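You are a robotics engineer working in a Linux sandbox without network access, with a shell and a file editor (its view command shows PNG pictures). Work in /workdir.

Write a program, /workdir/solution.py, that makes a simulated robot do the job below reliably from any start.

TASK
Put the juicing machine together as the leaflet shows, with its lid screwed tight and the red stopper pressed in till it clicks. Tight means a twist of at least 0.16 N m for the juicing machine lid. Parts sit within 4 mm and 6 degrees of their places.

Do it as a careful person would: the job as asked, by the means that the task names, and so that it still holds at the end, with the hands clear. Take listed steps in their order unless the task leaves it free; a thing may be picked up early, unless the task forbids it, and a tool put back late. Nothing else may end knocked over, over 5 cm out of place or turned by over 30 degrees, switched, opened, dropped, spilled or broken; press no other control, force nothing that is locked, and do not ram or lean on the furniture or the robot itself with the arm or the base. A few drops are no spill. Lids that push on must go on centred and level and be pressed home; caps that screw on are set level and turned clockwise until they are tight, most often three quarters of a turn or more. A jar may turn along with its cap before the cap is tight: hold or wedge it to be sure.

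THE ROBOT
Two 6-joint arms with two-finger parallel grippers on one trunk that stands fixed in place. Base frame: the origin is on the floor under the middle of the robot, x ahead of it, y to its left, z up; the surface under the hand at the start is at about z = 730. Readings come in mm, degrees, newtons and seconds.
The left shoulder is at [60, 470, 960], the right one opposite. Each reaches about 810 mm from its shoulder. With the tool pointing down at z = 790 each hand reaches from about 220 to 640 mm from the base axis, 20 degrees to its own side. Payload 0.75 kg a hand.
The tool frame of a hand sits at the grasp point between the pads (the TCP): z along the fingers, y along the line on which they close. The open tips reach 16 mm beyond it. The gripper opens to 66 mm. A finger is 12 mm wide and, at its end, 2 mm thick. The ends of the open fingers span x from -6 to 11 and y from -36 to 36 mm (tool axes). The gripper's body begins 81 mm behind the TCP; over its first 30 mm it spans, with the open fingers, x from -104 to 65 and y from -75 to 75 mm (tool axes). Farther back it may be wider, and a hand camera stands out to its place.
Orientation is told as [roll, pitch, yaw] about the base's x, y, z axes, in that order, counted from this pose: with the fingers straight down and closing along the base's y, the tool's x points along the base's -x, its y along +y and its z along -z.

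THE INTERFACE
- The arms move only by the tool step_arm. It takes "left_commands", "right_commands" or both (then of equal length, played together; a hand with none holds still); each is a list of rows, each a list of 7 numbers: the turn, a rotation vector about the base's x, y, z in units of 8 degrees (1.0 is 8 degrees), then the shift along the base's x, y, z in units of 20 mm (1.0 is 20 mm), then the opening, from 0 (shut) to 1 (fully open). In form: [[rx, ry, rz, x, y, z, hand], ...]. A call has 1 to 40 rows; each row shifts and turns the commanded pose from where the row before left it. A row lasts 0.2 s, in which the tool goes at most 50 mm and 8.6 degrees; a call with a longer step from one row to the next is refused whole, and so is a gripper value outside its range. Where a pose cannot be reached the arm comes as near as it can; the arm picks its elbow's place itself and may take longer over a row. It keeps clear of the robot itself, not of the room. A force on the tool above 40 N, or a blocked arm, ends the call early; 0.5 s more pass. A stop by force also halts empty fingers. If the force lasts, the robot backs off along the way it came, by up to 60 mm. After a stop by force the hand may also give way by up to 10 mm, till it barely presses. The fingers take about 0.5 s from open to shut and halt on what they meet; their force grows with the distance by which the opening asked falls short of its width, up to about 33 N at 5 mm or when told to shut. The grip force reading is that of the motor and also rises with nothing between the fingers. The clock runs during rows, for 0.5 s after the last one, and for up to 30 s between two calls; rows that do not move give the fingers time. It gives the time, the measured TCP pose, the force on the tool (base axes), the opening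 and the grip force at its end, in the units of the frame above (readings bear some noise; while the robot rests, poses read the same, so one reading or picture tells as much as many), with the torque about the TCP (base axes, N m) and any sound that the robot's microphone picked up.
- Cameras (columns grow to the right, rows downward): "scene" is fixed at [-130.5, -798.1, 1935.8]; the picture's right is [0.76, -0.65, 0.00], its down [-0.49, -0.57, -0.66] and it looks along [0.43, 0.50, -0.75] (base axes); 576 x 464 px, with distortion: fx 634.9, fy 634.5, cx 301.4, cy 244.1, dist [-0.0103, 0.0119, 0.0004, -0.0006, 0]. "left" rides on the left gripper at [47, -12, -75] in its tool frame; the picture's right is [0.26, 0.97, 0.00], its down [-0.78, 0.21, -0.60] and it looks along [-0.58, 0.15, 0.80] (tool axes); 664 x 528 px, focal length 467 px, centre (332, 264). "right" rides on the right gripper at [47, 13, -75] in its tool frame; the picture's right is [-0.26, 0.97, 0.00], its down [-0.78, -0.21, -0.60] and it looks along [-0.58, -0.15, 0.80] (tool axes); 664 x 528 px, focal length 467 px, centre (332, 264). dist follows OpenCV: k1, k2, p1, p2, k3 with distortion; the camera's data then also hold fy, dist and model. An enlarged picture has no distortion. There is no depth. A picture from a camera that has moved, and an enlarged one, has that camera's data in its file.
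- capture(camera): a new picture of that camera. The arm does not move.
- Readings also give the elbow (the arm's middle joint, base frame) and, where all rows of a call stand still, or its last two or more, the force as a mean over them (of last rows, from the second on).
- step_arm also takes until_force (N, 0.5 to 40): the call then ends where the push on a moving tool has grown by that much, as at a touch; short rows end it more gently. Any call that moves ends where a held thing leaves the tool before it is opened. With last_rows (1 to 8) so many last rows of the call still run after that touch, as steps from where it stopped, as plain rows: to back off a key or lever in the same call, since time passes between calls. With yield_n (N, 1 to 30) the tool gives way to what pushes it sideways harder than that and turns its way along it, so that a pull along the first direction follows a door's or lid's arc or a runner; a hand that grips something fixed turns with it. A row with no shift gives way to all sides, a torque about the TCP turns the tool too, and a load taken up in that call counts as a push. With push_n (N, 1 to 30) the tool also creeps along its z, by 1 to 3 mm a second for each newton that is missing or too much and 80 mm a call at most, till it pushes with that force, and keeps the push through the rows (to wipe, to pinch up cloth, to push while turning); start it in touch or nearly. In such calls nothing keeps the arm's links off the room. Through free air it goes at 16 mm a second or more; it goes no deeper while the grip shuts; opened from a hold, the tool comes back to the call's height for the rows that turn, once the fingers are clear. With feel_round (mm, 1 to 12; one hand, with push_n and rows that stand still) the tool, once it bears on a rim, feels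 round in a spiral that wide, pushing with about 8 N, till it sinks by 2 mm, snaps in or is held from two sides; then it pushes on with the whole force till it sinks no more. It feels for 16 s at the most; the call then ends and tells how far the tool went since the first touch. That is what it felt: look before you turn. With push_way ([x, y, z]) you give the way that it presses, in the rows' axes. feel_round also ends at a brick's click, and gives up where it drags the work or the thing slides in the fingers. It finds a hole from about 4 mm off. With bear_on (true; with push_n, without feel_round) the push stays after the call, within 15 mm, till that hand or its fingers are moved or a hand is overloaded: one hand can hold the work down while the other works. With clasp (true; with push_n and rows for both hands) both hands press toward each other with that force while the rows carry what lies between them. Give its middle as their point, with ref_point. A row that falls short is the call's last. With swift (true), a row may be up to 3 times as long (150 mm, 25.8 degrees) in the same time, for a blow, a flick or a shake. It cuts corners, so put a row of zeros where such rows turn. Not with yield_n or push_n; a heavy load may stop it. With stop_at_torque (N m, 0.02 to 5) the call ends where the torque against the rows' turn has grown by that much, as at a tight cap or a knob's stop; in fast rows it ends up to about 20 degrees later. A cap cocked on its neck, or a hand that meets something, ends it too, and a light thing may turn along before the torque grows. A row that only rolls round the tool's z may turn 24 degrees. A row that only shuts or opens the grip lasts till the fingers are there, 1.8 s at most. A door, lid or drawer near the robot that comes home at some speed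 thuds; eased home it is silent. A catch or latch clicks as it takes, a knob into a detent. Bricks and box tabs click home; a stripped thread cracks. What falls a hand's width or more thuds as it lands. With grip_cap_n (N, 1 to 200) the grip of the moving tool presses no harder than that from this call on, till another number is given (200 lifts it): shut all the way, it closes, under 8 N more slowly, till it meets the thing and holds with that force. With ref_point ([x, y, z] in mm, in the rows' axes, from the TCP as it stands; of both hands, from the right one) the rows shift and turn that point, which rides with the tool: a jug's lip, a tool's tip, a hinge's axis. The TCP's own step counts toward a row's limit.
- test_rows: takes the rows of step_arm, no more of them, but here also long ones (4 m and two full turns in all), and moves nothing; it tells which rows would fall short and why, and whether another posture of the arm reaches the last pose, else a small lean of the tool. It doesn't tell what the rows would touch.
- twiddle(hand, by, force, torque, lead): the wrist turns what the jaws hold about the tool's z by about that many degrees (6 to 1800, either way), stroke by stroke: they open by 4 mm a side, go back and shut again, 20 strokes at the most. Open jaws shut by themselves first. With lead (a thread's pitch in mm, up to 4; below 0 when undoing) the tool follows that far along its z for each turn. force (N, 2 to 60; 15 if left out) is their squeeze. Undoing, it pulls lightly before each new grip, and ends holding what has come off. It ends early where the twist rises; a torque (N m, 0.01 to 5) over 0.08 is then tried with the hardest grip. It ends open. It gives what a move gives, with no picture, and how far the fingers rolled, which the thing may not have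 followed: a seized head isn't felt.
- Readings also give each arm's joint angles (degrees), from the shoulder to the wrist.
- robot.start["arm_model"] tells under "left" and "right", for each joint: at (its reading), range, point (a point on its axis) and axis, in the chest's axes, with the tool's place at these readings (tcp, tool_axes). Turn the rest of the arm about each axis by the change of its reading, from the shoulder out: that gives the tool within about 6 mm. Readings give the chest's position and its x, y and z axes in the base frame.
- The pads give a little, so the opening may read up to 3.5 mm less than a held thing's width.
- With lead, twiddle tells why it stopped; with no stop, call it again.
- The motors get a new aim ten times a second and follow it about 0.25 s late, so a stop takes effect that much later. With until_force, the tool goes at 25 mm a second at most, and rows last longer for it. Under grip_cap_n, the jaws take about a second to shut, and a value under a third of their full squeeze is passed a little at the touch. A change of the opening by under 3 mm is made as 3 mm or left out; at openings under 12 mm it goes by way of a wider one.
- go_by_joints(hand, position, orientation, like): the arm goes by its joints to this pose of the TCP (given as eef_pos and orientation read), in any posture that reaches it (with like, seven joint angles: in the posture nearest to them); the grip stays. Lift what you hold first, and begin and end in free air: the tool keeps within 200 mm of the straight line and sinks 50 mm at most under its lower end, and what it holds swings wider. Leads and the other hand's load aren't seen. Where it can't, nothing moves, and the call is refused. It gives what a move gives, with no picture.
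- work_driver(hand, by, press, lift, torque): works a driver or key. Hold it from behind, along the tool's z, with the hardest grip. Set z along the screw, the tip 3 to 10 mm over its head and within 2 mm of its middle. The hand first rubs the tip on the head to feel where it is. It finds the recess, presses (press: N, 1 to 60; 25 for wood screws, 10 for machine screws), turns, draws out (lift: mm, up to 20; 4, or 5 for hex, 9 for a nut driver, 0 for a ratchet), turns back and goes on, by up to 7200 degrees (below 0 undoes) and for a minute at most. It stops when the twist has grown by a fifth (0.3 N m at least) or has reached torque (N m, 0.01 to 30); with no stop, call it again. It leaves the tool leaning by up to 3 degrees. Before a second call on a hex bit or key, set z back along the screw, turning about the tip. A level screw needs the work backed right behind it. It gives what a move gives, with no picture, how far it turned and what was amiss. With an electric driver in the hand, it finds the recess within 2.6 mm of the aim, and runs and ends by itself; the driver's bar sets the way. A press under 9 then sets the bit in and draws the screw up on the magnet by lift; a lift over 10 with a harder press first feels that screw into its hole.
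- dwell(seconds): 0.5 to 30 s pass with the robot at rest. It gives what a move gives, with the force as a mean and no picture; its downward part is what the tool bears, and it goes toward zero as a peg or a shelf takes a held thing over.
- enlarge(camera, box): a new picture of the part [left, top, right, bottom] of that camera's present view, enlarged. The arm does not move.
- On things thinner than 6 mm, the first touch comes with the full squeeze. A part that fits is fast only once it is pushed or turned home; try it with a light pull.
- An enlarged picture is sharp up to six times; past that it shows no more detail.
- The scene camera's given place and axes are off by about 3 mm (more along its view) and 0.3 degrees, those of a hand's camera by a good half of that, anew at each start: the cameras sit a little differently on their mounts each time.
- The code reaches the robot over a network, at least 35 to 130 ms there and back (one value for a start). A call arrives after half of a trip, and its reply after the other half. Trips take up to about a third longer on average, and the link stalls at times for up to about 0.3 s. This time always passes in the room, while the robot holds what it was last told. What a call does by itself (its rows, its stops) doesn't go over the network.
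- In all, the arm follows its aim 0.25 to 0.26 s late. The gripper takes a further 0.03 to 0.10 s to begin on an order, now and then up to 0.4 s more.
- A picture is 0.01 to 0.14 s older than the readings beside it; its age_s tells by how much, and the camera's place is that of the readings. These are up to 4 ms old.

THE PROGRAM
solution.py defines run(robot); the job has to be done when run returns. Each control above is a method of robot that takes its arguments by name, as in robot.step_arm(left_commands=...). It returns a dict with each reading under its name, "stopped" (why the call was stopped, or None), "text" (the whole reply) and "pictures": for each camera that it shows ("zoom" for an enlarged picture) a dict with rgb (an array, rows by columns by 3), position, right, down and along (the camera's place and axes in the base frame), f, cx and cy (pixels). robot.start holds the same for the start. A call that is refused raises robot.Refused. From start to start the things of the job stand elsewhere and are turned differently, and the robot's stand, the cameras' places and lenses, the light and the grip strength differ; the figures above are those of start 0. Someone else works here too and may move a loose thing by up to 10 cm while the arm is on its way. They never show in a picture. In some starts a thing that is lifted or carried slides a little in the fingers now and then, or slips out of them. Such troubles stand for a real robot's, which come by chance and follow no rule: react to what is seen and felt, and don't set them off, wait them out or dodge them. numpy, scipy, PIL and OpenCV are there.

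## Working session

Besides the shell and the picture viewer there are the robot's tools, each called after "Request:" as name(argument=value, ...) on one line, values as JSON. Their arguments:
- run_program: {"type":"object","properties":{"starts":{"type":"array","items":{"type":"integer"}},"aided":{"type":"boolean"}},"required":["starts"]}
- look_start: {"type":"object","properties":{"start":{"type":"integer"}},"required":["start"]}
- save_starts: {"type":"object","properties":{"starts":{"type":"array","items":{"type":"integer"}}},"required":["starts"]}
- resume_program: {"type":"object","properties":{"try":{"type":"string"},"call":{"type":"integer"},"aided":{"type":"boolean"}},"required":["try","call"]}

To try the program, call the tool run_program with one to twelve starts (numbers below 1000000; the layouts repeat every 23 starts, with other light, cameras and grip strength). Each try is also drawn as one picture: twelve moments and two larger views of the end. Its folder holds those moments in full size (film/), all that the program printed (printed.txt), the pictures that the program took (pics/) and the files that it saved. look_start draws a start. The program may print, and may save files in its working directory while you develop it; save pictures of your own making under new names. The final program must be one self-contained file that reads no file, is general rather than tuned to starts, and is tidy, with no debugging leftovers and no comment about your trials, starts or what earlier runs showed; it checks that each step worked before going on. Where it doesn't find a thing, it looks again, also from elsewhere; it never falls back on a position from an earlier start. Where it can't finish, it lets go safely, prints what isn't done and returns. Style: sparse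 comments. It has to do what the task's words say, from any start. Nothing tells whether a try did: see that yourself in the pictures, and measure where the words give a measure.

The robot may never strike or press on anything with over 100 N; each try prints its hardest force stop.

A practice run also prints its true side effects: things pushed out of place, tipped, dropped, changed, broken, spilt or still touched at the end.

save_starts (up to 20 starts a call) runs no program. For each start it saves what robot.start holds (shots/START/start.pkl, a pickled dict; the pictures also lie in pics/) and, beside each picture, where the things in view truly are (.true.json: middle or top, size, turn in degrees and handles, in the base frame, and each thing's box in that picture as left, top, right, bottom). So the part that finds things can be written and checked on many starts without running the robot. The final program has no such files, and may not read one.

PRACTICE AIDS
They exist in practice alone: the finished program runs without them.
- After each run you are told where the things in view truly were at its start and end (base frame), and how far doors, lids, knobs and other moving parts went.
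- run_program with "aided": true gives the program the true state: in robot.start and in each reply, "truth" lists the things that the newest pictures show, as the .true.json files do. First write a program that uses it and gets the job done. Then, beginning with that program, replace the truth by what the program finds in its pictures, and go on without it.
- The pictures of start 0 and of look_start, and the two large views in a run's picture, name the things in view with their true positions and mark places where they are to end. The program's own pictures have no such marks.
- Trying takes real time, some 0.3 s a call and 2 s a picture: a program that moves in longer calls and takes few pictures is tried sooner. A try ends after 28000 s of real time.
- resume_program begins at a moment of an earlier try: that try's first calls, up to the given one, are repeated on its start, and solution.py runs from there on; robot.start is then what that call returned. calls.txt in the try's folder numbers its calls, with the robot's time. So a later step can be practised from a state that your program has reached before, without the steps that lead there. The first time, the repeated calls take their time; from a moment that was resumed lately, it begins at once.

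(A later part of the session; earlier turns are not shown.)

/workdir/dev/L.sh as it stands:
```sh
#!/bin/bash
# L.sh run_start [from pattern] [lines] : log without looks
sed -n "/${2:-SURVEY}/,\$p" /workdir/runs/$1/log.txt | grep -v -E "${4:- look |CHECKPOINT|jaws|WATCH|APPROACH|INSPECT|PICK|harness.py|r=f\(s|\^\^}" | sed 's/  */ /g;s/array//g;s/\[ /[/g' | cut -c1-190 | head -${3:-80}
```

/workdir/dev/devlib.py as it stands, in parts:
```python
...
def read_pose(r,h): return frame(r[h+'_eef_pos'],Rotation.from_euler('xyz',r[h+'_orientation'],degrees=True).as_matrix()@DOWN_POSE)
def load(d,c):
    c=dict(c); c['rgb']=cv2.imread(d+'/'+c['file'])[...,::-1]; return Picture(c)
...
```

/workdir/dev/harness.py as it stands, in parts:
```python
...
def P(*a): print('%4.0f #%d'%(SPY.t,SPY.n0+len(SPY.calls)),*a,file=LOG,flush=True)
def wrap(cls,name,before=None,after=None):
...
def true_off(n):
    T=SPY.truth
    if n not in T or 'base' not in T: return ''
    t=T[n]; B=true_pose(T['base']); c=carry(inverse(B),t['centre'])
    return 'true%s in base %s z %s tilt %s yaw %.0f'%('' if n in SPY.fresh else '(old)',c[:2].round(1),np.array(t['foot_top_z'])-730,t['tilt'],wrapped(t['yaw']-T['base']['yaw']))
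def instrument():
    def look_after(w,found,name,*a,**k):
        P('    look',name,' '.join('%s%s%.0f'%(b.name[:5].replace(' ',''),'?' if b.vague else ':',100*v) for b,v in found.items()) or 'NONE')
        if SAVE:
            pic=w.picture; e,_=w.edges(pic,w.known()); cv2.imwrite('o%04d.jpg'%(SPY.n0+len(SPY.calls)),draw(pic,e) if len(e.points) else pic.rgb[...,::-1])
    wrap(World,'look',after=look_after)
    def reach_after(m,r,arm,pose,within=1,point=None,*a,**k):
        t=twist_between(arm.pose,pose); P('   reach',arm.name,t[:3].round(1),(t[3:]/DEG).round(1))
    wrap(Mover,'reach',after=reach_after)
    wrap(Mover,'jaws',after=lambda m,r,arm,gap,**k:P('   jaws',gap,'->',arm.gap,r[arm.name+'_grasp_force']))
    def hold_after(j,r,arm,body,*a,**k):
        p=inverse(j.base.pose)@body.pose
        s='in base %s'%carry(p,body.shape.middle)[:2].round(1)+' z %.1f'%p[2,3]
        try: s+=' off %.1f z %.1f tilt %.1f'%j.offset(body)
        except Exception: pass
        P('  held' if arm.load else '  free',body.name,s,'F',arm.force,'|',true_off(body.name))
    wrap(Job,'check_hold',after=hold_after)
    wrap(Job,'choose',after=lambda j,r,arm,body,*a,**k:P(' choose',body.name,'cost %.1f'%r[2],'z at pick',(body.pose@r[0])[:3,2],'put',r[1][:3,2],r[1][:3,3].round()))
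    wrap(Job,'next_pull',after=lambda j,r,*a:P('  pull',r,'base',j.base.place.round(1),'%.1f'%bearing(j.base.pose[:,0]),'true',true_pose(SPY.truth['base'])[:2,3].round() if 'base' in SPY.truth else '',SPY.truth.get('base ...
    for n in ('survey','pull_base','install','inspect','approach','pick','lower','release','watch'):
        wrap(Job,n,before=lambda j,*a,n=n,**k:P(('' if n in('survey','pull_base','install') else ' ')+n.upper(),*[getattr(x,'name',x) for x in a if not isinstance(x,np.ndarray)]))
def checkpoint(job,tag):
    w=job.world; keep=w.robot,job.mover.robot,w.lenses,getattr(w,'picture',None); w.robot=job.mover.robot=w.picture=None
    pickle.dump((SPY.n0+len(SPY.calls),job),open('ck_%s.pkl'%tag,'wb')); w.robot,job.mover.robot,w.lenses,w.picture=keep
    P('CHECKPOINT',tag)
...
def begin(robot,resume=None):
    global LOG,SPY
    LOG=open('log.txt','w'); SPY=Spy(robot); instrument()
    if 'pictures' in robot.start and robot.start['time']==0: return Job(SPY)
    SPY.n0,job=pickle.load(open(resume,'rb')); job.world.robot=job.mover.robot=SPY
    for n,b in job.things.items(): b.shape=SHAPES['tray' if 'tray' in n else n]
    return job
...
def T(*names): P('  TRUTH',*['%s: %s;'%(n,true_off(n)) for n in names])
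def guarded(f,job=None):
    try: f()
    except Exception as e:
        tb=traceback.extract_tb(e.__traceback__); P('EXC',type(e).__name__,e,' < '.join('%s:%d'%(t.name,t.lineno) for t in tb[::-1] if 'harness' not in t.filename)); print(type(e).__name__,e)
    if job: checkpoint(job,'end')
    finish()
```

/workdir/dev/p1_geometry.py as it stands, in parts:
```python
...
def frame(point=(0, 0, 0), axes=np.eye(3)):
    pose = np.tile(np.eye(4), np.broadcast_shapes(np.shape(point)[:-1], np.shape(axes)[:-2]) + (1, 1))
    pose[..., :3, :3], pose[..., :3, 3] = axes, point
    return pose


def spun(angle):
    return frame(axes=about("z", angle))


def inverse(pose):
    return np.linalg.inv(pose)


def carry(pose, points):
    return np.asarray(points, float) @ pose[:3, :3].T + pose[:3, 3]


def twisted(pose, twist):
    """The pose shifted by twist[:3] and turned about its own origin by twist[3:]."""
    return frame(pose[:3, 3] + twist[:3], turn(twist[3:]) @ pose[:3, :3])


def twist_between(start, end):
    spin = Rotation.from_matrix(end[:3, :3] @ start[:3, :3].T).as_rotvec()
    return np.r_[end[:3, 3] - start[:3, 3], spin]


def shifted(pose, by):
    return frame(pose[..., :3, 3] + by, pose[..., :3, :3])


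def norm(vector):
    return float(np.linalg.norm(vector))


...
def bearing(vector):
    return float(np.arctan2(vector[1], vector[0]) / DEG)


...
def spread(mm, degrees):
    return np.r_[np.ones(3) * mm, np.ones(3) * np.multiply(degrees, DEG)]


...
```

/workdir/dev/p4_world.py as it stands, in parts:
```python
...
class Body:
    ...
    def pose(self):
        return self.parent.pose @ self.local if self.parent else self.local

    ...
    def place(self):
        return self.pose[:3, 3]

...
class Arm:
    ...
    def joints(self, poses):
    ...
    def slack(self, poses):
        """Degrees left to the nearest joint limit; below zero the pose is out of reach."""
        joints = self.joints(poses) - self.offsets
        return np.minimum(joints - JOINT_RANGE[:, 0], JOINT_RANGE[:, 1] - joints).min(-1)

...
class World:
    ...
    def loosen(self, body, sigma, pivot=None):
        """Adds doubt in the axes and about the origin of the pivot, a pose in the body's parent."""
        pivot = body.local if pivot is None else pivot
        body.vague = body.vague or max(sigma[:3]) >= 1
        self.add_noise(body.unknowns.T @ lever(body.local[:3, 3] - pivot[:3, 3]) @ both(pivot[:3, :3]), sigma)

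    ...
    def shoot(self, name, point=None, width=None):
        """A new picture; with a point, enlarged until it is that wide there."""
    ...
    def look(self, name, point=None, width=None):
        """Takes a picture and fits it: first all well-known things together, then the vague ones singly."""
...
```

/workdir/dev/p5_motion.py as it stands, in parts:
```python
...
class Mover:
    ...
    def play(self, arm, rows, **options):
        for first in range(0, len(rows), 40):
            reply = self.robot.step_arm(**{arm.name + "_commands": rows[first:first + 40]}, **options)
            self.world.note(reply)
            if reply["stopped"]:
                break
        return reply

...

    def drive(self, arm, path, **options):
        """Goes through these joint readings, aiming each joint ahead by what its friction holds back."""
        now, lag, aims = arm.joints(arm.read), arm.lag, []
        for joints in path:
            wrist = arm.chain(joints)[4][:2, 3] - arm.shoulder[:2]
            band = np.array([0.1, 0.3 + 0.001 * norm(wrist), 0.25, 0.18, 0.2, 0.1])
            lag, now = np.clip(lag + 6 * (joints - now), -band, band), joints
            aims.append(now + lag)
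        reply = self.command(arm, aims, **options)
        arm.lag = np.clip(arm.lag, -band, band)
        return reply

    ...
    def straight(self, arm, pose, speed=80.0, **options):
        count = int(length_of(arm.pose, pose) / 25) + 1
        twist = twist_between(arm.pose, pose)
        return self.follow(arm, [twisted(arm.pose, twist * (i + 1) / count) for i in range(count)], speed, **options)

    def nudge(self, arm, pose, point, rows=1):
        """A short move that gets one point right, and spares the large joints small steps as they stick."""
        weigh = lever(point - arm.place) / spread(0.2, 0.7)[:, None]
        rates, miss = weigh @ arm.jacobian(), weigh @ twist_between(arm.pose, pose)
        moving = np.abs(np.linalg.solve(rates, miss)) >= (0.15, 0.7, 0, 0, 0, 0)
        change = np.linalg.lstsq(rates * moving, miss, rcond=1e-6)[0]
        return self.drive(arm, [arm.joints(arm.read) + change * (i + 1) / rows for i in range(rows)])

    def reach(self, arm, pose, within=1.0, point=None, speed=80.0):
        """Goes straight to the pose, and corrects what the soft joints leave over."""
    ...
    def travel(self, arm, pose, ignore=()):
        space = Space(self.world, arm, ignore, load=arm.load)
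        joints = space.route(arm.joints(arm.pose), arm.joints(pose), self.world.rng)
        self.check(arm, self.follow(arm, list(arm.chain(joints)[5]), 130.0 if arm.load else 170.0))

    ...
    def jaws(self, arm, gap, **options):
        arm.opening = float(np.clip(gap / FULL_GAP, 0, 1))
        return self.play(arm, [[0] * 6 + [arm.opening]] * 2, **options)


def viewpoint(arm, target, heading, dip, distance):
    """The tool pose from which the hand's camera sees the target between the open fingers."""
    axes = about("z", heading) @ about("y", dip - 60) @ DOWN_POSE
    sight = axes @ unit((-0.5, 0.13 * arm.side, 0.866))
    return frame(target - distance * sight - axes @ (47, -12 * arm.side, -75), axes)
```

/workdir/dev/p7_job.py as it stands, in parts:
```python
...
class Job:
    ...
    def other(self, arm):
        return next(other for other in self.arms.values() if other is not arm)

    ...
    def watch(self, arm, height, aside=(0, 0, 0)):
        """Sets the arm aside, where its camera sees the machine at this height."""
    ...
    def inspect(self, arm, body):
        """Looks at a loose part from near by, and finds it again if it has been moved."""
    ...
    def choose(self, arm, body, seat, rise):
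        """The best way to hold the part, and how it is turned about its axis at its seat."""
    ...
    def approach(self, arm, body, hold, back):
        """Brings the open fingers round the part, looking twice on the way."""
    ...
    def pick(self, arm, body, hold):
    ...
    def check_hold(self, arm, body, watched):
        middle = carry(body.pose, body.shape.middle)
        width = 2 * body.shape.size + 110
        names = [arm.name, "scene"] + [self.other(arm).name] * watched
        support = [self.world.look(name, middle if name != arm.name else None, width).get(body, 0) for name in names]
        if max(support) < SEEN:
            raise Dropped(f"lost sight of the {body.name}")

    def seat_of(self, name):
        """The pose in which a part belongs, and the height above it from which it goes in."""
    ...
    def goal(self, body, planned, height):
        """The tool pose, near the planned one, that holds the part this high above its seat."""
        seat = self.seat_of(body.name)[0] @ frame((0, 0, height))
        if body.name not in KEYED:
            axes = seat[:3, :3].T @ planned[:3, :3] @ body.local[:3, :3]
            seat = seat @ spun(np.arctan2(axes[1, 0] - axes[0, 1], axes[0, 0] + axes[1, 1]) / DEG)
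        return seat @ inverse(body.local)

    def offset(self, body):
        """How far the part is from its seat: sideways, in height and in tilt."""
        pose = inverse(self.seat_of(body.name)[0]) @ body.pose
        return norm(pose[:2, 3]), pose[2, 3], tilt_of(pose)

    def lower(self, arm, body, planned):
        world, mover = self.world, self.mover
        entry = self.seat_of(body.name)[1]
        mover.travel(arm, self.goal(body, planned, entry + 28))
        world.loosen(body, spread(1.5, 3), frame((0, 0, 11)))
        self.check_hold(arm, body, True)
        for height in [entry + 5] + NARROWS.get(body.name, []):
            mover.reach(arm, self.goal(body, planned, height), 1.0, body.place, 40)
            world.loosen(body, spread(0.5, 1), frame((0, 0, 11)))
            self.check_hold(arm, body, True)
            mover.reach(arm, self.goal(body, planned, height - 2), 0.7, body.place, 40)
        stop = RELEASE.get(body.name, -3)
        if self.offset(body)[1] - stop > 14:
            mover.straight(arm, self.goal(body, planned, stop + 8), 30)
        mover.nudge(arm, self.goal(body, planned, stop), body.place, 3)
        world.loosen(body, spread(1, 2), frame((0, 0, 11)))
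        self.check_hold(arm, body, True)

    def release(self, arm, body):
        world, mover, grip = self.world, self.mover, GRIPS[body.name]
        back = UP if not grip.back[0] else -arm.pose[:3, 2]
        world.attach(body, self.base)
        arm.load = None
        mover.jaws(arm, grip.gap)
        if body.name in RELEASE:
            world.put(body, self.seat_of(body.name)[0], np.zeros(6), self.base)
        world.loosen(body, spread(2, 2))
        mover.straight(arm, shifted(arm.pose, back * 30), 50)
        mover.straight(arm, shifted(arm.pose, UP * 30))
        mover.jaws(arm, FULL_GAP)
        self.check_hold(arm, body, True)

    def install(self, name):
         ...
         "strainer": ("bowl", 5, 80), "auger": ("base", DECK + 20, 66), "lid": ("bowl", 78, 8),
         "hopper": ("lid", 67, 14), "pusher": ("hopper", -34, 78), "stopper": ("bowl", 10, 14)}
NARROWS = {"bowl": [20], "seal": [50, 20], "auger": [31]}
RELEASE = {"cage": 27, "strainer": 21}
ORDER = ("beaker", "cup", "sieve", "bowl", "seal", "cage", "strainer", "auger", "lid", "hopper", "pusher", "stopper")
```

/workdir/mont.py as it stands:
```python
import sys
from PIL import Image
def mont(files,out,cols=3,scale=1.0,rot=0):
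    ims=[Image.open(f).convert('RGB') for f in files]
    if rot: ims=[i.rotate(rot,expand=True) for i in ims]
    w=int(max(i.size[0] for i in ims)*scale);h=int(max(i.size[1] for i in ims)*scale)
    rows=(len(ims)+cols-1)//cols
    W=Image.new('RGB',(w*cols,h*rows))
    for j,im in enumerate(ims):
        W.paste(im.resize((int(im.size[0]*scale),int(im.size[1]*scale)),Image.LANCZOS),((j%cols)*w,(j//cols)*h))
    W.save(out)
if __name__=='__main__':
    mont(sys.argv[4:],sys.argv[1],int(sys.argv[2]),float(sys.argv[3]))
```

View /tmp/a.png

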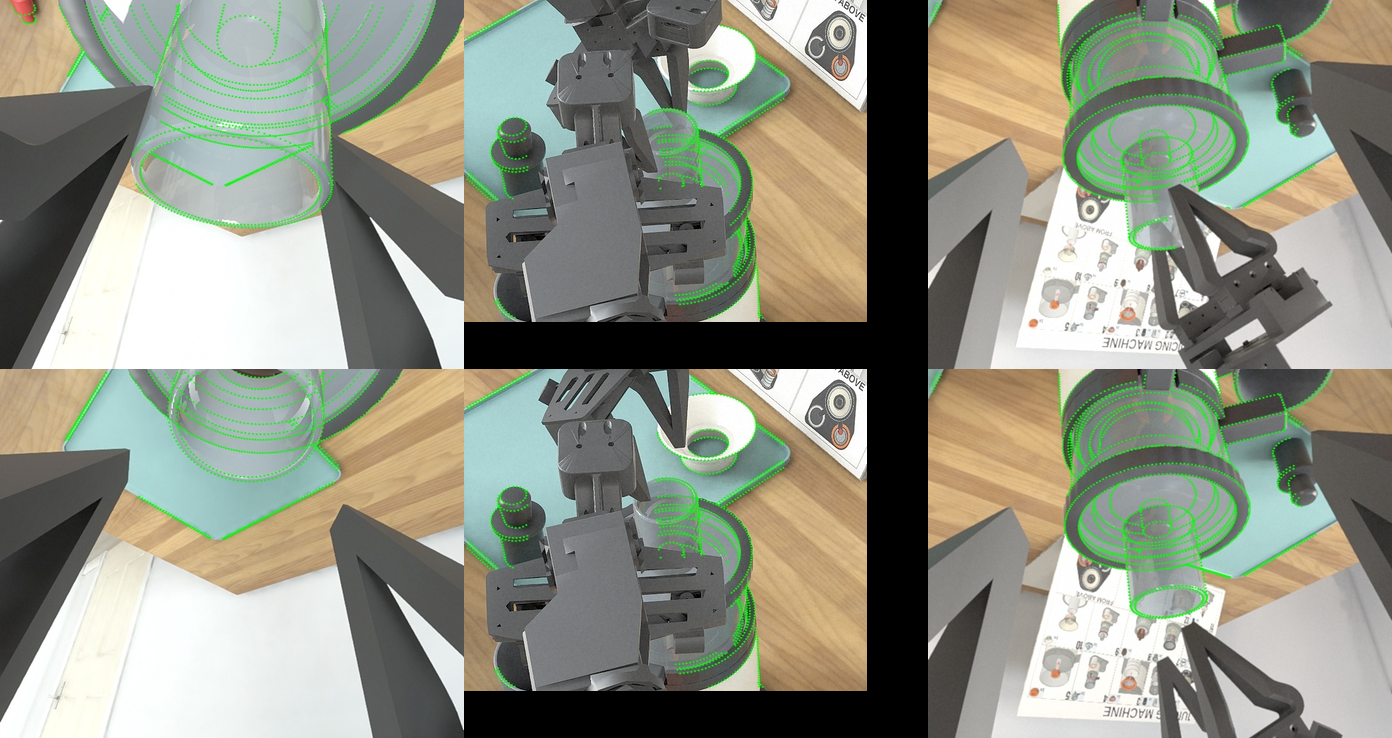

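```bash
cd /workdir; cat > solution.py <<'E'
import sys; sys.path.insert(0,'/workdir/dev')
from harness import *
import harness
def run(robot):
    job=begin(robot,'/workdir/runs/026_start0/ck_end.pkl')
    w,m=job.world,job.mover
    def go():
        body=job.things['lid']; arm=job.arms['right']
        job.watch(job.other(arm),250)
        def pose_at(j6):
            p=frame(carry(body.pose,(0,0,64+11)),DOWN_POSE); q=arm.joints(p)-arm.offsets
            return p@spun(j6-q[5])
        hold=inverse(body.pose)@pose_at(-140); P(arm.joints(body.pose@hold),arm.slack(body.pose@hold))
        job.approach(arm,body,hold,UP)
        checkpoint(job,'screw')
        for stroke in range(3):
            m.jaws(arm,0,grip_cap_n=200)
            for k in range(9):
                r=m.play(arm,[[0,0,-1,0,0,0,0]]*4+[[0]*7]*2,stop_at_torque=0.5); q=arm.joints(arm.read)
                t=r['right_ft_torque']; w.shoot('left')
                P('turn',q[5].round(1),t,arm.force,arm.place[2].round(1),true_off('lid'),true_off('bowl')[-8:])
                if r['stopped'] or abs(t[2])>.35: return
            m.jaws(arm,66); m.play(arm,[[0,0,1,0,0,0,1]]*36)
    guarded(go,job)
E
```

```text
(no output)
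```

Request:
resume_program(try="026_start0", call=510, aided=true)

```text
start 0: the program ran to its end; ended at 630 s after 33 calls; force stops 0; side effects: slow lid is still touched; picture: runs/027_start0/film.png
truly, at the start (base frame, mm): juicing machine base middle [484.0, -5.0, 823.0], turned -84.0 degrees; pulp cup middle [399.0, -449.0, 782.0], turned 63.0 degrees; juice beaker middle [476.0, -228.0, 782.0], turned -90.0 degrees; froth sieve middle [392.0, -329.0, 750.0], turned -90.0 degrees; juicing bowl middle [564.0, 390.0, 777.0], turned -87.0 degrees; shaft seal middle [484.0, -332.0, 744.0], turned -49.0 degrees; wiper cage middle [601.0, -253.0, 766.0], turned -90.0 degrees; strainer basket middle [602.0, -403.0, 772.0], turned -90.0 degrees; juicing auger middle [477.0, 229.0, 775.0], turned -87.0 degrees; feed hopper middle [602.0, 236.0, 757.0], turned -87.0 degrees; food pusher middle [359.0, 240.0, 780.0], turned 98.0 degrees; juicing machine lid middle [398.0, 388.0, 775.0], turned -87.0 degrees; spout stopper middle [255.0, -331.0, 741.0], turned -58.0 degrees; juicing machine fittings tray middle [502.0, -328.0, 734.0], turned -90.0 degrees
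truly, at the end (base frame, mm): juicing machine base middle [322.0, -35.0, 823.0], turned -92.0 degrees; pulp cup middle [260.0, 40.0, 791.0], turned -99.0 degrees; juice beaker middle [255.0, -106.0, 788.0], turned 8.0 degrees; froth sieve middle [255.0, -106.0, 825.0], turned 45.0 degrees; juicing bowl middle [342.0, -37.0, 914.0], turned -90.0 degrees; strainer basket middle [360.0, -38.0, 913.0], turned 17.0 degrees; juicing auger middle [361.0, -37.0, 930.0], turned 148.0 degrees; feed hopper middle [602.0, 236.0, 757.0], turned -87.0 degrees; food pusher middle [359.0, 240.0, 780.0], turned 98.0 degrees; juicing machine lid middle [360.0, -39.0, 986.0], turned 33.0 degrees; spout stopper middle [255.0, -331.0, 741.0], turned -58.0 degrees; juicing machine fittings tray middle [502.0, -328.0, 734.0], turned -90.0 degrees
```

```bash
cd /workdir; dev/L.sh 027_start0 "WATCH" 60 " look |WATCH|APPROACH|INSPECT|PICK"
```

```text
 595 #511 [54.64 51.09 25.13 0. 103.78 -138.47] 5.823825328650802
 602 #514 jaws 66 -> 66.0 0.2
 607 #519 reach right [0.3 1.1 -0.5] [0. 0.5 0. ]
 612 #524 reach right [0. 0.8 -0.4] [0.1 -0.1 0.2]
 612 #524 CHECKPOINT screw
 613 #525 jaws 0 -> 53.2 32.8
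 615 #527 turn -108.0 [-0.64, 0.34, 0.06] [3.9 5.7 8.1] 1022.9 true in base [1.6 -1.6] z [218. 299.] tilt 0 yaw 2 0 yaw 1
 617 #529 turn -75.8 [-0.55, 0.78, 0.07] [2.3 4. 6.5] 1021.7 true in base [1.5 -0.6] z [217. 299.] tilt 0 yaw -30 0 yaw 1
 619 #531 turn -43.2 [0.14, 0.82, 0.04] [-1. -2.5 0.3] 1021.4 true in base [0.5 -0.7] z [217. 300.] tilt 1 yaw -62 1 yaw 1
 621 #533 turn -10.5 [0.61, 0.8, 0.06] [-3.5 -5.6 0. ] 1021.1 true in base [0.5 -0.7] z [216. 300.] tilt 1 yaw -95 1 yaw 1
 622 #535 turn 21.6 [0.34, 0.47, 0.09] [0.1 0.6 0.5] 1020.8 true in base [0.5 -0.7] z [216. 299.] tilt 1 yaw -127 1 yaw 1
 624 #537 turn 53.2 [0.05, 0.11, 0.09] [-1.6 -3.1 -0.2] 1020.1 true in base [0.5 -0.7] z [215. 298.] tilt 1 yaw -159 1 yaw -3
 626 #539 turn 84.6 [0.04, 0.02, 0.06] [-4.8 -5.9 -1.7] 1020.3 true in base [0.6 -1.7] z [215. 298.] tilt 1 yaw 168 1 yaw -3
 628 #541 turn 115.5 [0.04, 0.04, 0.19] [-4.6 -5.6 -0.3] 1020.5 true in base [0.6 -1.7] z [214. 298.] tilt 1 yaw 136 1 yaw -3
 630 #542 !! step_arm stopped in row 5 (right hand): the torque grew by the amount asked; the commanded pose is now the measured one []
 630 #543 turn 135.3 [-0.06, 0.24, -0.16] [3.4 5.5 3.3] 1020.5 true in base [0.6 -2.7] z [213. 298.] tilt 1 yaw 125 1 yaw 2
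 630 #543 CHECKPOINT end
 630 #543 cpu 2
```

```bash
cd /workdir; cat > solution.py <<'E'
import sys; sys.path.insert(0,'/workdir/dev')
from harness import *
import harness
def run(robot):
    job=begin(robot,'/workdir/runs/027_start0/ck_end.pkl')
    w,m=job.world,job.mover
    def go():
        body=job.things['lid']; arm=job.arms['right']
        m.jaws(arm,66); m.play(arm,[[0,0,1,0,0,0,1]]*12); m.jaws(arm,0); q0=arm.joints(arm.read)[5]; w.shoot('left'); T('lid','bowl')
        for k in range(24):
            r=m.play(arm,[[0,0,-.25,0,0,0,0]]+[[0]*7]*2); q=arm.joints(arm.read)
            t=r['right_ft_torque']; w.shoot('left'); TT=harness.SPY.truth
            P('cmd',2*k+2,'got',(q[5]-q0).round(1),'tz',t[2],'lid',TT['lid']['yaw'],'bowl',TT['bowl']['yaw'],'base',TT['base']['yaw'],arm.gap)
            if r['stopped']: return
    guarded(go,job)
E
```

```text
(no output)
```

Request:
resume_program(try="027_start0", call=543, aided=true)

```text
start 0: the program ran to its end; ended at 667 s after 52 calls; force stops 0; side effects: slow lid is still touched; picture: runs/028_start0/film.png
truly, at the start (base frame, mm): juicing machine base middle [484.0, -5.0, 823.0], turned -84.0 degrees; pulp cup middle [399.0, -449.0, 782.0], turned 63.0 degrees; juice beaker middle [476.0, -228.0, 782.0], turned -90.0 degrees; froth sieve middle [392.0, -329.0, 750.0], turned -90.0 degrees; juicing bowl middle [564.0, 390.0, 777.0], turned -87.0 degrees; shaft seal middle [484.0, -332.0, 744.0], turned -49.0 degrees; wiper cage middle [601.0, -253.0, 766.0], turned -90.0 degrees; strainer basket middle [602.0, -403.0, 772.0], turned -90.0 degrees; juicing auger middle [477.0, 229.0, 775.0], turned -87.0 degrees; feed hopper middle [602.0, 236.0, 757.0], turned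 -87.0 degrees; food pusher middle [359.0, 240.0, 780.0], turned 98.0 degrees; juicing machine lid middle [398.0, 388.0, 775.0], turned -87.0 degrees; spout stopper middle [255.0, -331.0, 741.0], turned -58.0 degrees; juicing machine fittings tray middle [502.0, -328.0, 734.0], turned -90.0 degrees
truly, at the end (base frame, mm): juicing machine base middle [322.0, -35.0, 823.0], turned -92.0 degrees; pulp cup middle [260.0, 40.0, 791.0], turned -99.0 degrees; juice beaker middle [255.0, -106.0, 788.0], turned 8.0 degrees; froth sieve middle [255.0, -106.0, 825.0], turned 45.0 degrees; juicing bowl middle [343.0, -35.0, 914.0], turned -95.0 degrees; feed hopper middle [602.0, 236.0, 757.0], turned -87.0 degrees; food pusher middle [359.0, 240.0, 780.0], turned 98.0 degrees; juicing machine lid middle [361.0, -36.0, 986.0], turned 27.0 degrees; spout stopper middle [255.0, -331.0, 741.0], turned -58.0 degrees; juicing machine fittings tray middle [502.0, -328.0, 734.0], turned -90.0 degrees
```

```bash
cd /workdir; dev/L.sh 028_start0 "jaws" 60 " look |WATCH|APPROACH|INSPECT|PICK"
```

```text
 632 #544 jaws 66 -> 66.0 0.1
 636 #546 jaws 0 -> 54.2 33.8
 636 #547 TRUTH lid: true in base [1.5 -0.6] z [214. 295.] tilt 0 yaw 125; bowl: true in base [-17.5 -0.3] z [140. 225.] tilt 0 yaw 2;
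 637 #549 cmd 2 got 1.1 tz 0.13 lid 32.0 bowl -91.0 base -92.0 54.2
 638 #551 cmd 4 got 3.7 tz 0.02 lid 29.0 bowl -94.0 base -92.0 54.2
 640 #553 cmd 6 got 4.9 tz 0.18 lid 28.0 bowl -95.0 base -92.0 54.2
 641 #555 cmd 8 got 5.7 tz 0.34 lid 27.0 bowl -95.0 base -92.0 54.1
 642 #557 cmd 10 got 5.8 tz 0.59 lid 27.0 bowl -95.0 base -92.0 54.1
 643 #559 cmd 12 got 7.1 tz 0.78 lid 27.0 bowl -95.0 base -92.0 54.0
 645 #561 cmd 14 got 9.0 tz 0.71 lid 27.0 bowl -95.0 base -92.0 54.0
 646 #563 cmd 16 got 11.5 tz 0.64 lid 27.0 bowl -95.0 base -92.0 54.1
 647 #565 cmd 18 got 14.3 tz 0.59 lid 27.0 bowl -95.0 base -92.0 54.0
 648 #567 cmd 20 got 17.4 tz 0.32 lid 27.0 bowl -95.0 base -92.0 53.4
 650 #569 cmd 22 got 19.3 tz 0.4 lid 27.0 bowl -95.0 base -92.0 53.3
 651 #571 cmd 24 got 20.6 tz 0.48 lid 27.0 bowl -95.0 base -92.0 53.0
 652 #573 cmd 26 got 22.3 tz 0.5 lid 27.0 bowl -95.0 base -92.0 53.0
 654 #575 cmd 28 got 23.8 tz 0.6 lid 27.0 bowl -95.0 base -92.0 53.0
 655 #577 cmd 30 got 25.1 tz 0.7 lid 27.0 bowl -95.0 base -92.0 53.0
 656 #579 cmd 32 got 26.7 tz 0.76 lid 27.0 bowl -95.0 base -92.0 53.2
 658 #581 cmd 34 got 29.5 tz 0.62 lid 27.0 bowl -95.0 base -92.0 53.2
 659 #583 cmd 36 got 31.2 tz 0.68 lid 27.0 bowl -95.0 base -92.0 53.3
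 660 #585 cmd 38 got 35.6 tz 0.33 lid 27.0 bowl -95.0 base -92.0 52.6
 662 #587 cmd 40 got 37.2 tz 0.38 lid 27.0 bowl -95.0 base -92.0 52.2
 663 #589 cmd 42 got 38.4 tz 0.47 lid 27.0 bowl -95.0 base -92.0 52.0
 665 #591 cmd 44 got 39.8 tz 0.56 lid 27.0 bowl -95.0 base -92.0 51.8
 666 #593 cmd 46 got 41.5 tz 0.65 lid 27.0 bowl -95.0 base -92.0 51.8
 667 #595 cmd 48 got 44.7 tz 0.47 lid 27.0 bowl -95.0 base -92.0 51.0
 667 #595 CHECKPOINT end
 667 #595 cpu 2
```

```bash
cd /workdir
cat > dev/g2.py <<'E'
from devlib import *
calls=pickle.load(open('/workdir/runs/%s/calls.pkl'%sys.argv[1],'rb')); st=pickle.load(open('/workdir/shots/%s/start.pkl'%sys.argv[2],'rb'))
class W: 
    def allot(s,a,n): return None
for h,side in (('left',1),('right',-1)):
    a=Arm(W(),h,side); cmd=read_pose(st,h); rows=[]; prev=a.joints(cmd)
    for k,arg,r in calls:
        if k!='step_arm' or h+'_commands' not in arg: continue
        for row in arg[h+'_commands']: cmd=twisted(cmd,np.r_[np.array(row[3:6])*20,np.array(row[:3])*8*DEG])
        rd=read_pose(r,h)
        if r['stopped']: cmd=rd
        q=a.joints(rd); rows.append(np.r_[r['time'],a.joints(cmd)-q,q-prev,r[h+'_force'],norm((rd[:3,3]-a.shoulder)[:2]),(cmd-rd)[:3,3]]); prev=q
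    rows=np.array(rows); print(h,len(rows))
    for r in rows[::int(sys.argv[3])]: print('%4.0f'%r[0],r[1:7].round(2),'dq',np.sign(r[7:13].round(1)).astype(int),'F',r[13:16],'r %.0f'%r[16],r[17:].round(1))
E
cd dev; python g2.py 017_start0 0 5 | sed 's/  */ /g'
```

```text
left 35
 3 [-0.47 -0.29 0.94 1.38 -1.15 -1.19] dq [ 1 -1 1 1 -1 1] F [ 1.7 -3.2 1.2] r 347 [ 1.1 0.9 -2.6]
 84 [-0.81 -0.13 0.5 2.03 -0.76 -2.14] dq [-1 -1 1 1 1 -1] F [ 1.1 -3.6 -0.5] r 376 [-0.8 -0.5 -0.8]
 241 [-0.53 0.89 -0.6 1.66 -0.23 -1.78] dq [-1 1 1 1 -1 -1] F [1. 0.4 1.3] r 516 [ 2.1 -0.6 -4.9]
 246 [-0.36 0.74 -1.04 1.84 0.09 -1.16] dq [ 0 0 0 0 1 -1] F [-2.1 -0.9 0.9] r 517 [ 4.2 1.5 -1.5]
 261 [ 0.13 0.27 -0.48 -0.34 0.26 -0.01] dq [ 0 0 0 0 -1 0] F [ 0.7 -0.9 -0.8] r 533 [ 0.4 -0.5 -0.1]
 268 [ 0.1 -1.04 -0.74 -0.26 0.11 0.02] dq [ 1 -1 1 -1 -1 1] F [ 4.5 -6.5 -1.2] r 531 [ 1.1 -1.6 13.6]
 274 [-0.33 0.03 -0.57 -0.26 -0.1 -0.54] dq [ 1 -1 1 0 -1 1] F [ 1.8 -0.7 5.3] r 530 [-1.9 -4.3 2.9]
right 102
 6 [ 0.85 -0.83 0.71 -0.92 -0.47 0.94] dq [ 1 -1 1 -1 -1 -1] F [1.2 3.3 1.1] r 349 [-3.1 -0.5 1.3]
 42 [ 0.44 -0.51 0.3 -0.53 -1.24 -0.01] dq [ 0 1 -1 0 1 0] F [-3.2 -3.1 -0.8] r 599 [0.5 3.7 3.6]
 49 [ 0.47 -0.76 0.7 -1.06 -1.24 0.58] dq [ 0 1 -1 -1 1 -1] F [-4.8 -3.4 -0.1] r 600 [0.2 1.6 3.1]
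 61 [ 4.54 -2.78 0.61 -0.03 -0.53 1.75] dq [ 1 -1 1 0 -1 1] F [14.1 2.1 -7.3] r 552 [-35. 25. 23.3]
 75 [ 0.61 -1.04 -0.23 -1.31 -0.36 2.8 ] dq [ 1 -1 1 -1 -1 1] F [ 2.9 5.5 -9.3] r 487 [-0.2 3. 9.3]
 90 [-0.44 -0.05 -0.15 1. -0.66 -0.33] dq [ 0 0 -1 -1 1 1] F [-2.2 -0.6 0.1] r 515 [3.1 0.9 1.2]
 96 [-0.52 0.07 -0.17 1.25 -0.52 -0.51] dq [ 0 0 1 1 -1 -1] F [ 0. -0.7 0.7] r 516 [2.9 0.7 0.5]
 103 [-0.29 -2.05 0.01 0.92 -0.82 -0.68] dq [-1 -1 -1 1 1 1] F [ 2. 0.6 -3.2] r 518 [ 5.3 3. 18.7]
 115 [-0.17 0.59 -1.17 0.06 0.05 -0.1 ] dq [ 0 0 0 -1 -1 1] F [-1.8 -2.8 -0.5] r 441 [3.6 4.6 0.4]
 122 [-0.6 1.48 -0.42 0.36 -0.07 -0.62] dq [ 0 1 0 1 -1 -1] F [-2.1 -2.6 12. ] r 443 [ 3. -1.9 -9.6]
 132 [-0.15 0.38 0.41 -0.32 -0.93 -0.03] dq [-1 -1 1 1 -1 -1] F [2.8 1.1 0.4] r 241 [ 1.5 -1.6 -3.7]
 141 [ 0.1 -1.24 0.78 -0.88 -1.77 0.57] dq [ 0 -1 1 1 -1 -1] F [ 4.5 0. -2. ] r 381 [ 3.3 -2.1 4.5]
 148 [ 0.12 -0. 0.19 -0.92 -1.71 0.33] dq [ 1 0 -1 -1 1 1] F [-2.5 0.8 0.2] r 381 [ 4.6 -2. -1.4]
 164 [-0.34 -2.03 0.48 0.82 -1.66 -0.74] dq [ 0 -1 0 1 1 -1] F [ 0. 3. -2.1] r 515 [ 2.9 6.6 16.3]
 170 [-0.11 -1.85 0.86 0.87 -2.28 -0.69] dq [ 1 -1 1 -1 -1 1] F [ 1.6 1.9 -2.2] r 520 [ 0.7 6.9 13.1]
 177 [-0.24 -2.32 1.04 1.3 -2.09 -0.96] dq [ 1 -1 -1 -1 1 1] F [-0.2 -0.3 -2.6] r 516 [-0.1 5.7 16.3]
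 190 [ 0.47 0.18 0.11 -1.12 -1.68 1.26] dq [ 0 0 0 0 -1 0] F [-2.3 -0.5 1.3] r 397 [ 4.2 1.3 -2.1]
 196 [ 0.39 0.7 -0.02 -1.55 -1.34 1.19] dq [ 1 0 1 1 -1 1] F [0.6 0.6 6.6] r 396 [ 2.6 -0.5 -5.1]
 210 [ 0.18 -0.41 0.78 0.11 -2.3 -0.03] dq [ 1 -1 -1 1 0 -1] F [-1. -3.8 -1.2] r 421 [ 0. 4.3 -0.7]
 216 [ 0.02 -0.35 1.47 0.21 -2.58 -0.23] dq [ 0 1 1 0 -1 0] F [-0.3 0.7 1.4] r 420 [-0.6 0.7 -4.1]
 224 [ 0.06 -1.72 1.01 0.02 -2.54 -0.13] dq [ 0 -1 0 1 0 0] F [ 0.4 -1.1 -1.6] r 418 [1.5 4.6 7.7]
```

```bash
cd /workdir/runs/017_start0; sed -n '/LOWER right cup/,/INSTALL sieve/p' log.txt | grep look | sed 's/  */ /g' | cut -c1-150; python ../../mont.py /tmp/a.png 3 0.8 o0132.jpg o0133.jpg o0134.jpg o0147.jpg o0148.jpg o0149.jpg
```

```text
 161 #124 look right base:53 cup:69
 161 #125 look scene base:31 beake:30 left:50
 161 #126 look left base:50 beake:62 cup:72 cage:42 left:80
 167 #132 look right base:56 cup:71
 167 #133 look scene base:34 beake:33 left:52
 167 #134 look left base:54 cup:52 cage:46 strai:58 left:83
 173 #140 look right base:55
 173 #141 look scene base:35 beake:34 left:50
 173 #142 look left base:54 cage:46 strai:58 left:84 right:68 cup:58
 180 #147 look right base:23 beake:36 sieve:62 seal:56 right:21 cup:63 stopp:48
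 180 #148 look scene base:33 beake:33 cup:0 left:52
 180 #149 look left base:42 beake:37 cup:59 sieve:57 cage:45 strai:78 left:81 right:10
```

View /tmp/a.png

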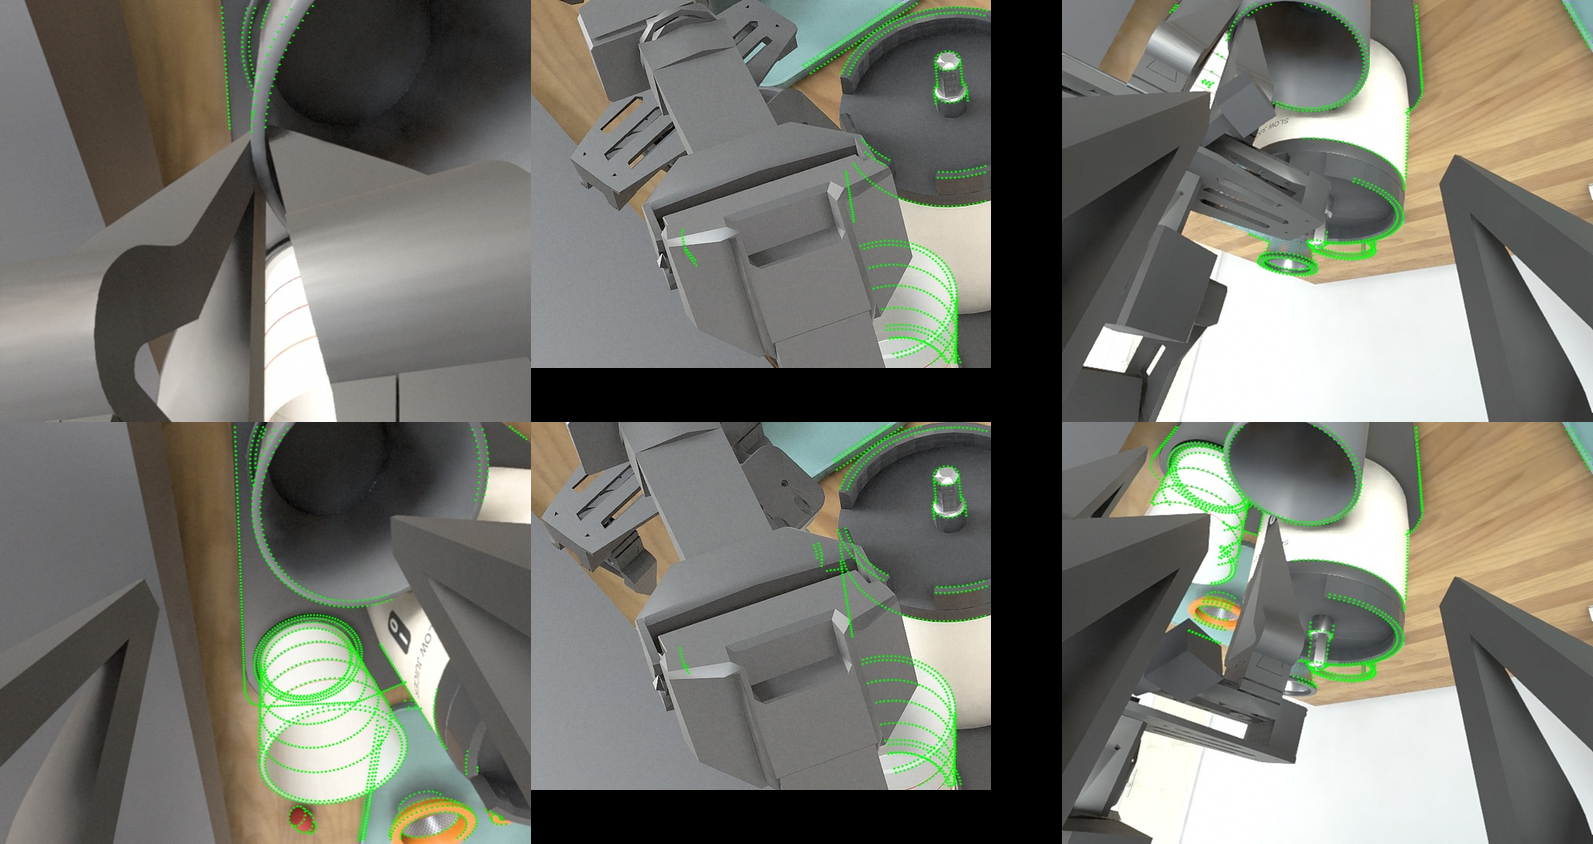

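```bash
cd /workdir; python - <<'E'
s=open('dev/p5_motion.py').read()
s=s.replace("def drive(self, arm, path, **options):","def drive(self, arm, path, touching=False, **options):")
s=s.replace("        arm.lag = np.clip(arm.lag, -band, band)\n        return reply","        if not touching:\n            arm.lag = np.clip(arm.lag, -band, band)\n        return reply")
s=s.replace("def nudge(self, arm, pose, point, rows=1):","def nudge(self, arm, pose, point, rows=1, **options):")
s=s.replace("/ rows for i in range(rows)])","/ rows for i in range(rows)], **options)")
open('dev/p5_motion.py','w').write(s)
s=open('dev/p7_job.py').read()
a=s.index("        stop = RELEASE.get(body.name, -3)"); b=s.index("    def release(")
s=s[:a]+'''        self.sink(arm, body, planned, RELEASE.get(body.name, -3))
        world.loosen(body, spread(1, 2), frame((0, 0, 11)))
        self.check_hold(arm, body, True)

    def sink(self, arm, body, planned, floor):
        """Lowers the part in short steps, till it bears on something or is down to this height."""
        aim = self.offset(body)[1]
        while aim > floor - 3:
            height = self.offset(body)[1]
            if height < floor + 1.5 or height - aim > 4.5:
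                break
            aim = min(aim, height) - 3
            self.mover.nudge(arm, self.goal(body, planned, aim), body.place, 1, touching=True)
        self.mover.drive(arm, [arm.joints(arm.read)] * 2, touching=True)

'''+s[b:]
open('dev/p7_job.py','w').write(s)
s=open('dev/harness.py').read()
s=s.replace("    wrap(Mover,'reach',after=reach_after)","""    wrap(Mover,'reach',after=reach_after)
    def nudge_after(m,r,arm,pose,point,*a,**k):
        if k.get('touching'): t=twist_between(arm.pose,pose); P('   nudge',arm.name,'z %.1f'%(arm.place[2]-730),t[:3].round(1),(t[3:]/DEG).round(1),arm.force)
    wrap(Mover,'nudge',after=nudge_after)""")
open('dev/harness.py','w').write(s)
E
cat > solution.py <<'E'
import sys; sys.path.insert(0,'/workdir/dev')
from harness import *
import harness
def run(robot):
    job=begin(robot,'/workdir/runs/027_start0/ck_end.pkl')
    w,m=job.world,job.mover
    def go():
        body=job.things['lid']; arm=job.arms['right']
        m.jaws(arm,66); m.straight(arm,shifted(arm.pose,UP*50)); w.put(body,job.things['bowl'].pose@frame((0,0,74)),spread(1,1),job.base); w.look('right'); w.look('left')
        job.watch(arm,290)
        for n in ORDER[9:11]:
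            checkpoint(job,n); job.install(n)
    guarded(go,job)
E
```

```text
(no output)
```

Request:
resume_program(try="027_start0", call=543, aided=true)

```text
start 0: the program ran to its end; ended at 743 s after 103 calls; force stops 0; side effects: none; picture: runs/029_start0/film.png
truly, at the start (base frame, mm): juicing machine base middle [484.0, -5.0, 823.0], turned -84.0 degrees; pulp cup middle [399.0, -449.0, 782.0], turned 63.0 degrees; juice beaker middle [476.0, -228.0, 782.0], turned -90.0 degrees; froth sieve middle [392.0, -329.0, 750.0], turned -90.0 degrees; juicing bowl middle [564.0, 390.0, 777.0], turned -87.0 degrees; shaft seal middle [484.0, -332.0, 744.0], turned -49.0 degrees; wiper cage middle [601.0, -253.0, 766.0], turned -90.0 degrees; strainer basket middle [602.0, -403.0, 772.0], turned -90.0 degrees; juicing auger middle [477.0, 229.0, 775.0], turned -87.0 degrees; feed hopper middle [602.0, 236.0, 757.0], turned -87.0 degrees; food pusher middle [359.0, 240.0, 780.0], turned 98.0 degrees; juicing machine lid middle [398.0, 388.0, 775.0], turned -87.0 degrees; spout stopper middle [255.0, -331.0, 741.0], turned -58.0 degrees; juicing machine fittings tray middle [502.0, -328.0, 734.0], turned -90.0 degrees
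truly, at the end (base frame, mm): juicing machine base middle [322.0, -35.0, 823.0], turned -92.0 degrees; pulp cup middle [260.0, 40.0, 791.0], turned -99.0 degrees; juice beaker middle [255.0, -106.0, 788.0], turned 8.0 degrees; froth sieve middle [255.0, -106.0, 825.0], turned 45.0 degrees; juicing bowl middle [342.0, -36.0, 912.0], turned -90.0 degrees; feed hopper middle [361.0, -37.0, 1031.0], turned -138.0 degrees; food pusher middle [360.0, -37.0, 1022.0], turned -161.0 degrees; juicing machine lid middle [361.0, -37.0, 985.0], turned 33.0 degrees; spout stopper middle [255.0, -331.0, 741.0], turned -58.0 degrees
```

```bash
cd /workdir; dev/L.sh 029_start0 "INSTALL" 70 " look |jaws [2-6]|WATCH|APPROACH|INSPECT|PICK|reach"
```

```text
 639 #548 INSTALL hopper
 643 #550 choose hopper cost 0.0 z at pick [0.33 -0.58 -0.74] put [-0.2 -0.64 -0.74] [382. 12. 1053.]
 654 #559 jaws 0 -> 1.1 32.9
 656 #562 held hopper in base [227.3 282.2] z 38.7 off 363.8 z -243.1 tilt 2.6 F [3.1 -0.5 -3.8] | true in base [229.9 279.5] z [33. 83.] tilt 3 yaw 2
 656 #562 LOWER left hopper
 661 #566 held hopper in base [8.9 -4.7] z 322.2 off 10.1 z 40.7 tilt 0.6 F [-4.8 3.4 -2.5] | true in base [11.7 -4.3] z [321. 366.] tilt 0 yaw -46
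 667 #573 held hopper in base [0.6 -1.2] z 301.7 off 1.3 z 19.9 tilt 0.1 F [0.5 -1.1 -0.7] | true in base [3.5 -0.6] z [301. 346.] tilt 0 yaw -45
 672 #577 nudge left z 334.6 [0.1 -0.5 1.7] [-0. -0.4 0.1] [4.5 -4. -0.3]
 673 #578 nudge left z 329.9 [-0.2 -0.2 1.8] [-0. -0.3 0.1] [5.5 -4.9 1. ]
 674 #579 nudge left z 324.4 [-0.3 -0.2 2.5] [-0. -0.2 0.1] [4.8 -4.7 1.4]
 675 #580 nudge left z 320.9 [0.1 -0.5 0.6] [0.2 -0.2 0.2] [1.9 -2.1 0. ]
 676 #584 held hopper in base [-1.6 -0.3] z 279.6 off 1.0 z -2.3 tilt 0.2 F [0. -1.4 -1.8] | true in base [1.5 -0.6] z [279. 324.] tilt 0 yaw -46
 676 #584 RELEASE left hopper
 683 #591 free hopper in base [-1.5 -0.9] z 279.6 off 0.7 z -2.4 tilt 0.1 F [4.4 -3.2 1.8] | true in base [1.5 -0.6] z [279. 323.] tilt 0 yaw -47
 683 #591 CHECKPOINT pusher
 683 #591 INSTALL pusher
 689 #594 choose pusher cost 7.5 z at pick [-0.74 -0. -0.67] put [0.13 -0.73 -0.67] [365. -30. 1057.]
 700 #603 jaws 0 -> 31.0 33.2
 702 #606 held pusher in base [-14.1 277. ] z 40.3 off 277.4 z -206.5 tilt 0.3 F [0.5 0.6 -2.1] | true in base [-10.1 275.1] z [38. 128.] tilt 0 yaw -170
 702 #606 LOWER left pusher
 709 #610 held pusher in base [7. -4.9] z 347.4 off 9.2 z 101.8 tilt 0.3 F [0.8 -0.1 0. ] | true in base [9.7 -4.4] z [347. 437.] tilt 0 yaw -70
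 716 #618 held pusher in base [-2.2 -0.9] z 330.3 off 0.7 z 84.6 tilt 0.4 F [3.5 -5. 2. ] | true in base [-0.5 -0.7] z [330. 421.] tilt 0 yaw -70
 721 #622 nudge left z 400.6 [0.5 0.6 0. ] [0.2 0.3 0.2] [1.9 -4. 2.1]
 722 #623 nudge left z 395.2 [-0.3 0.6 2.4] [0. 0.1 -0.2] [3.9 -4.9 1.3]
 722 #624 nudge left z 389.1 [-0.7 0. 3.2] [-0.4 0.2 -0.2] [4.8 -5.6 1.4]
 724 #625 nudge left z 382.3 [-1. 0.6 3.8] [-0.4 0.1 -0.2] [3.2 -5.5 1. ]
 724 #626 nudge left z 375.5 [-1.2 -0. 3.7] [-0.8 -0. -0.3] [2.9 -3.8 0.9]
 726 #627 nudge left z 368.3 [-1. 0.1 4.2] [-0.8 -0. -0.2] [3.6 -5.5 2.6]
 726 #628 nudge left z 359.0 [-1.5 0.1 6.2] [-0.9 -0. -0.3] [4.2 -4.7 0.9]
 728 #629 nudge left z 352.4 [-1.2 -0.2 3.6] [-0.8 -0.1 0.2] [3. -4.3 1.7]
 728 #630 nudge left z 346.0 [-1.6 -0.3 3.2] [-0.7 -0.2 -0. ] [3.4 -4.4 1.1]
 729 #631 nudge left z 339.2 [-1.3 -0.5 3.8] [-0.8 -0.1 0.1] [3.7 -4.1 1. ]
 730 #632 nudge left z 332.0 [-1.1 -0.9 4.2] [-0.8 0. 0.1] [4.7 -4.9 1.2]
 731 #633 nudge left z 325.0 [-0.9 -1.2 3.9] [-0.6 0.1 0.1] [4. -4.3 0.9]
 732 #634 nudge left z 324.7 [-1.1 -1. -2.7] [0.4 0.2 -0.4] [3.3 -2.9 4.9]
 733 #635 nudge left z 324.3 [-1.2 -1.2 -5.3] [1.5 0.4 -0.7] [3.6 -1.6 7.9]
 734 #639 held pusher in base [-1.3 -1.4] z 247.7 off 1.1 z 2.0 tilt 0.5 F [3.7 -4.6 5. ] | true in base [0.5 -0.7] z [247. 337.] tilt 0 yaw -69
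 734 #639 RELEASE left pusher
 742 #646 free pusher in base [-1.4 -1. ] z 247.5 off 0.6 z 1.9 tilt 0.0 F [0.9 -1.4 1.5] | true in base [0.5 -0.7] z [247. 337.] tilt 0 yaw -69
 742 #646 CHECKPOINT end
 742 #646 cpu 10
```

```bash
cd /workdir; sed -i 's/"hopper": ("lid", 67, 14), "pusher": ("hopper", -34, 78)/"hopper": ("lid", 65, 16), "pusher": ("hopper", -32, 76)/' dev/p7_job.py
cat > solution.py <<'E'
import sys; sys.path.insert(0,'/workdir/dev')
from harness import *
import harness
def run(robot):
    job=begin(robot,'/workdir/runs/029_start0/ck_end.pkl')
    w,m=job.world,job.mover
    def go():
        name='stopper'; body=job.things[name]; arm=job.arms['right']
        seat,entry=job.seat_of(name)
        job.inspect(arm,body)
        o=job.arms['left']; tgt=seat[:3,3]+UP*18
        m.travel(o,viewpoint(o,tgt,bearing(tgt-o.shoulder)+25,25,300)); w.look('left')
        hold,planned,_=job.choose(arm,body,seat,entry+28)
        job.pick(arm,body,hold)
        m.travel(arm,job.goal(body,planned,entry+28)); w.loosen(body, spread(1.5, 3), frame((0, 0, 11))); job.check_hold(arm,body,True)
        m.reach(arm,job.goal(body,planned,entry+5),1.0,body.place,40); w.loosen(body, spread(.5,1), frame((0, 0, 11))); job.check_hold(arm,body,True)
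        checkpoint(job,'over')
        m.reach(arm,job.goal(body,planned,entry+3),.7,body.place,40)
        job.sink(arm,body,planned,0)
        w.loosen(body, spread(.5,1), frame((0, 0, 11))); job.check_hold(arm,body,True)
    guarded(go,job)
E
```

```text
(no output)
```

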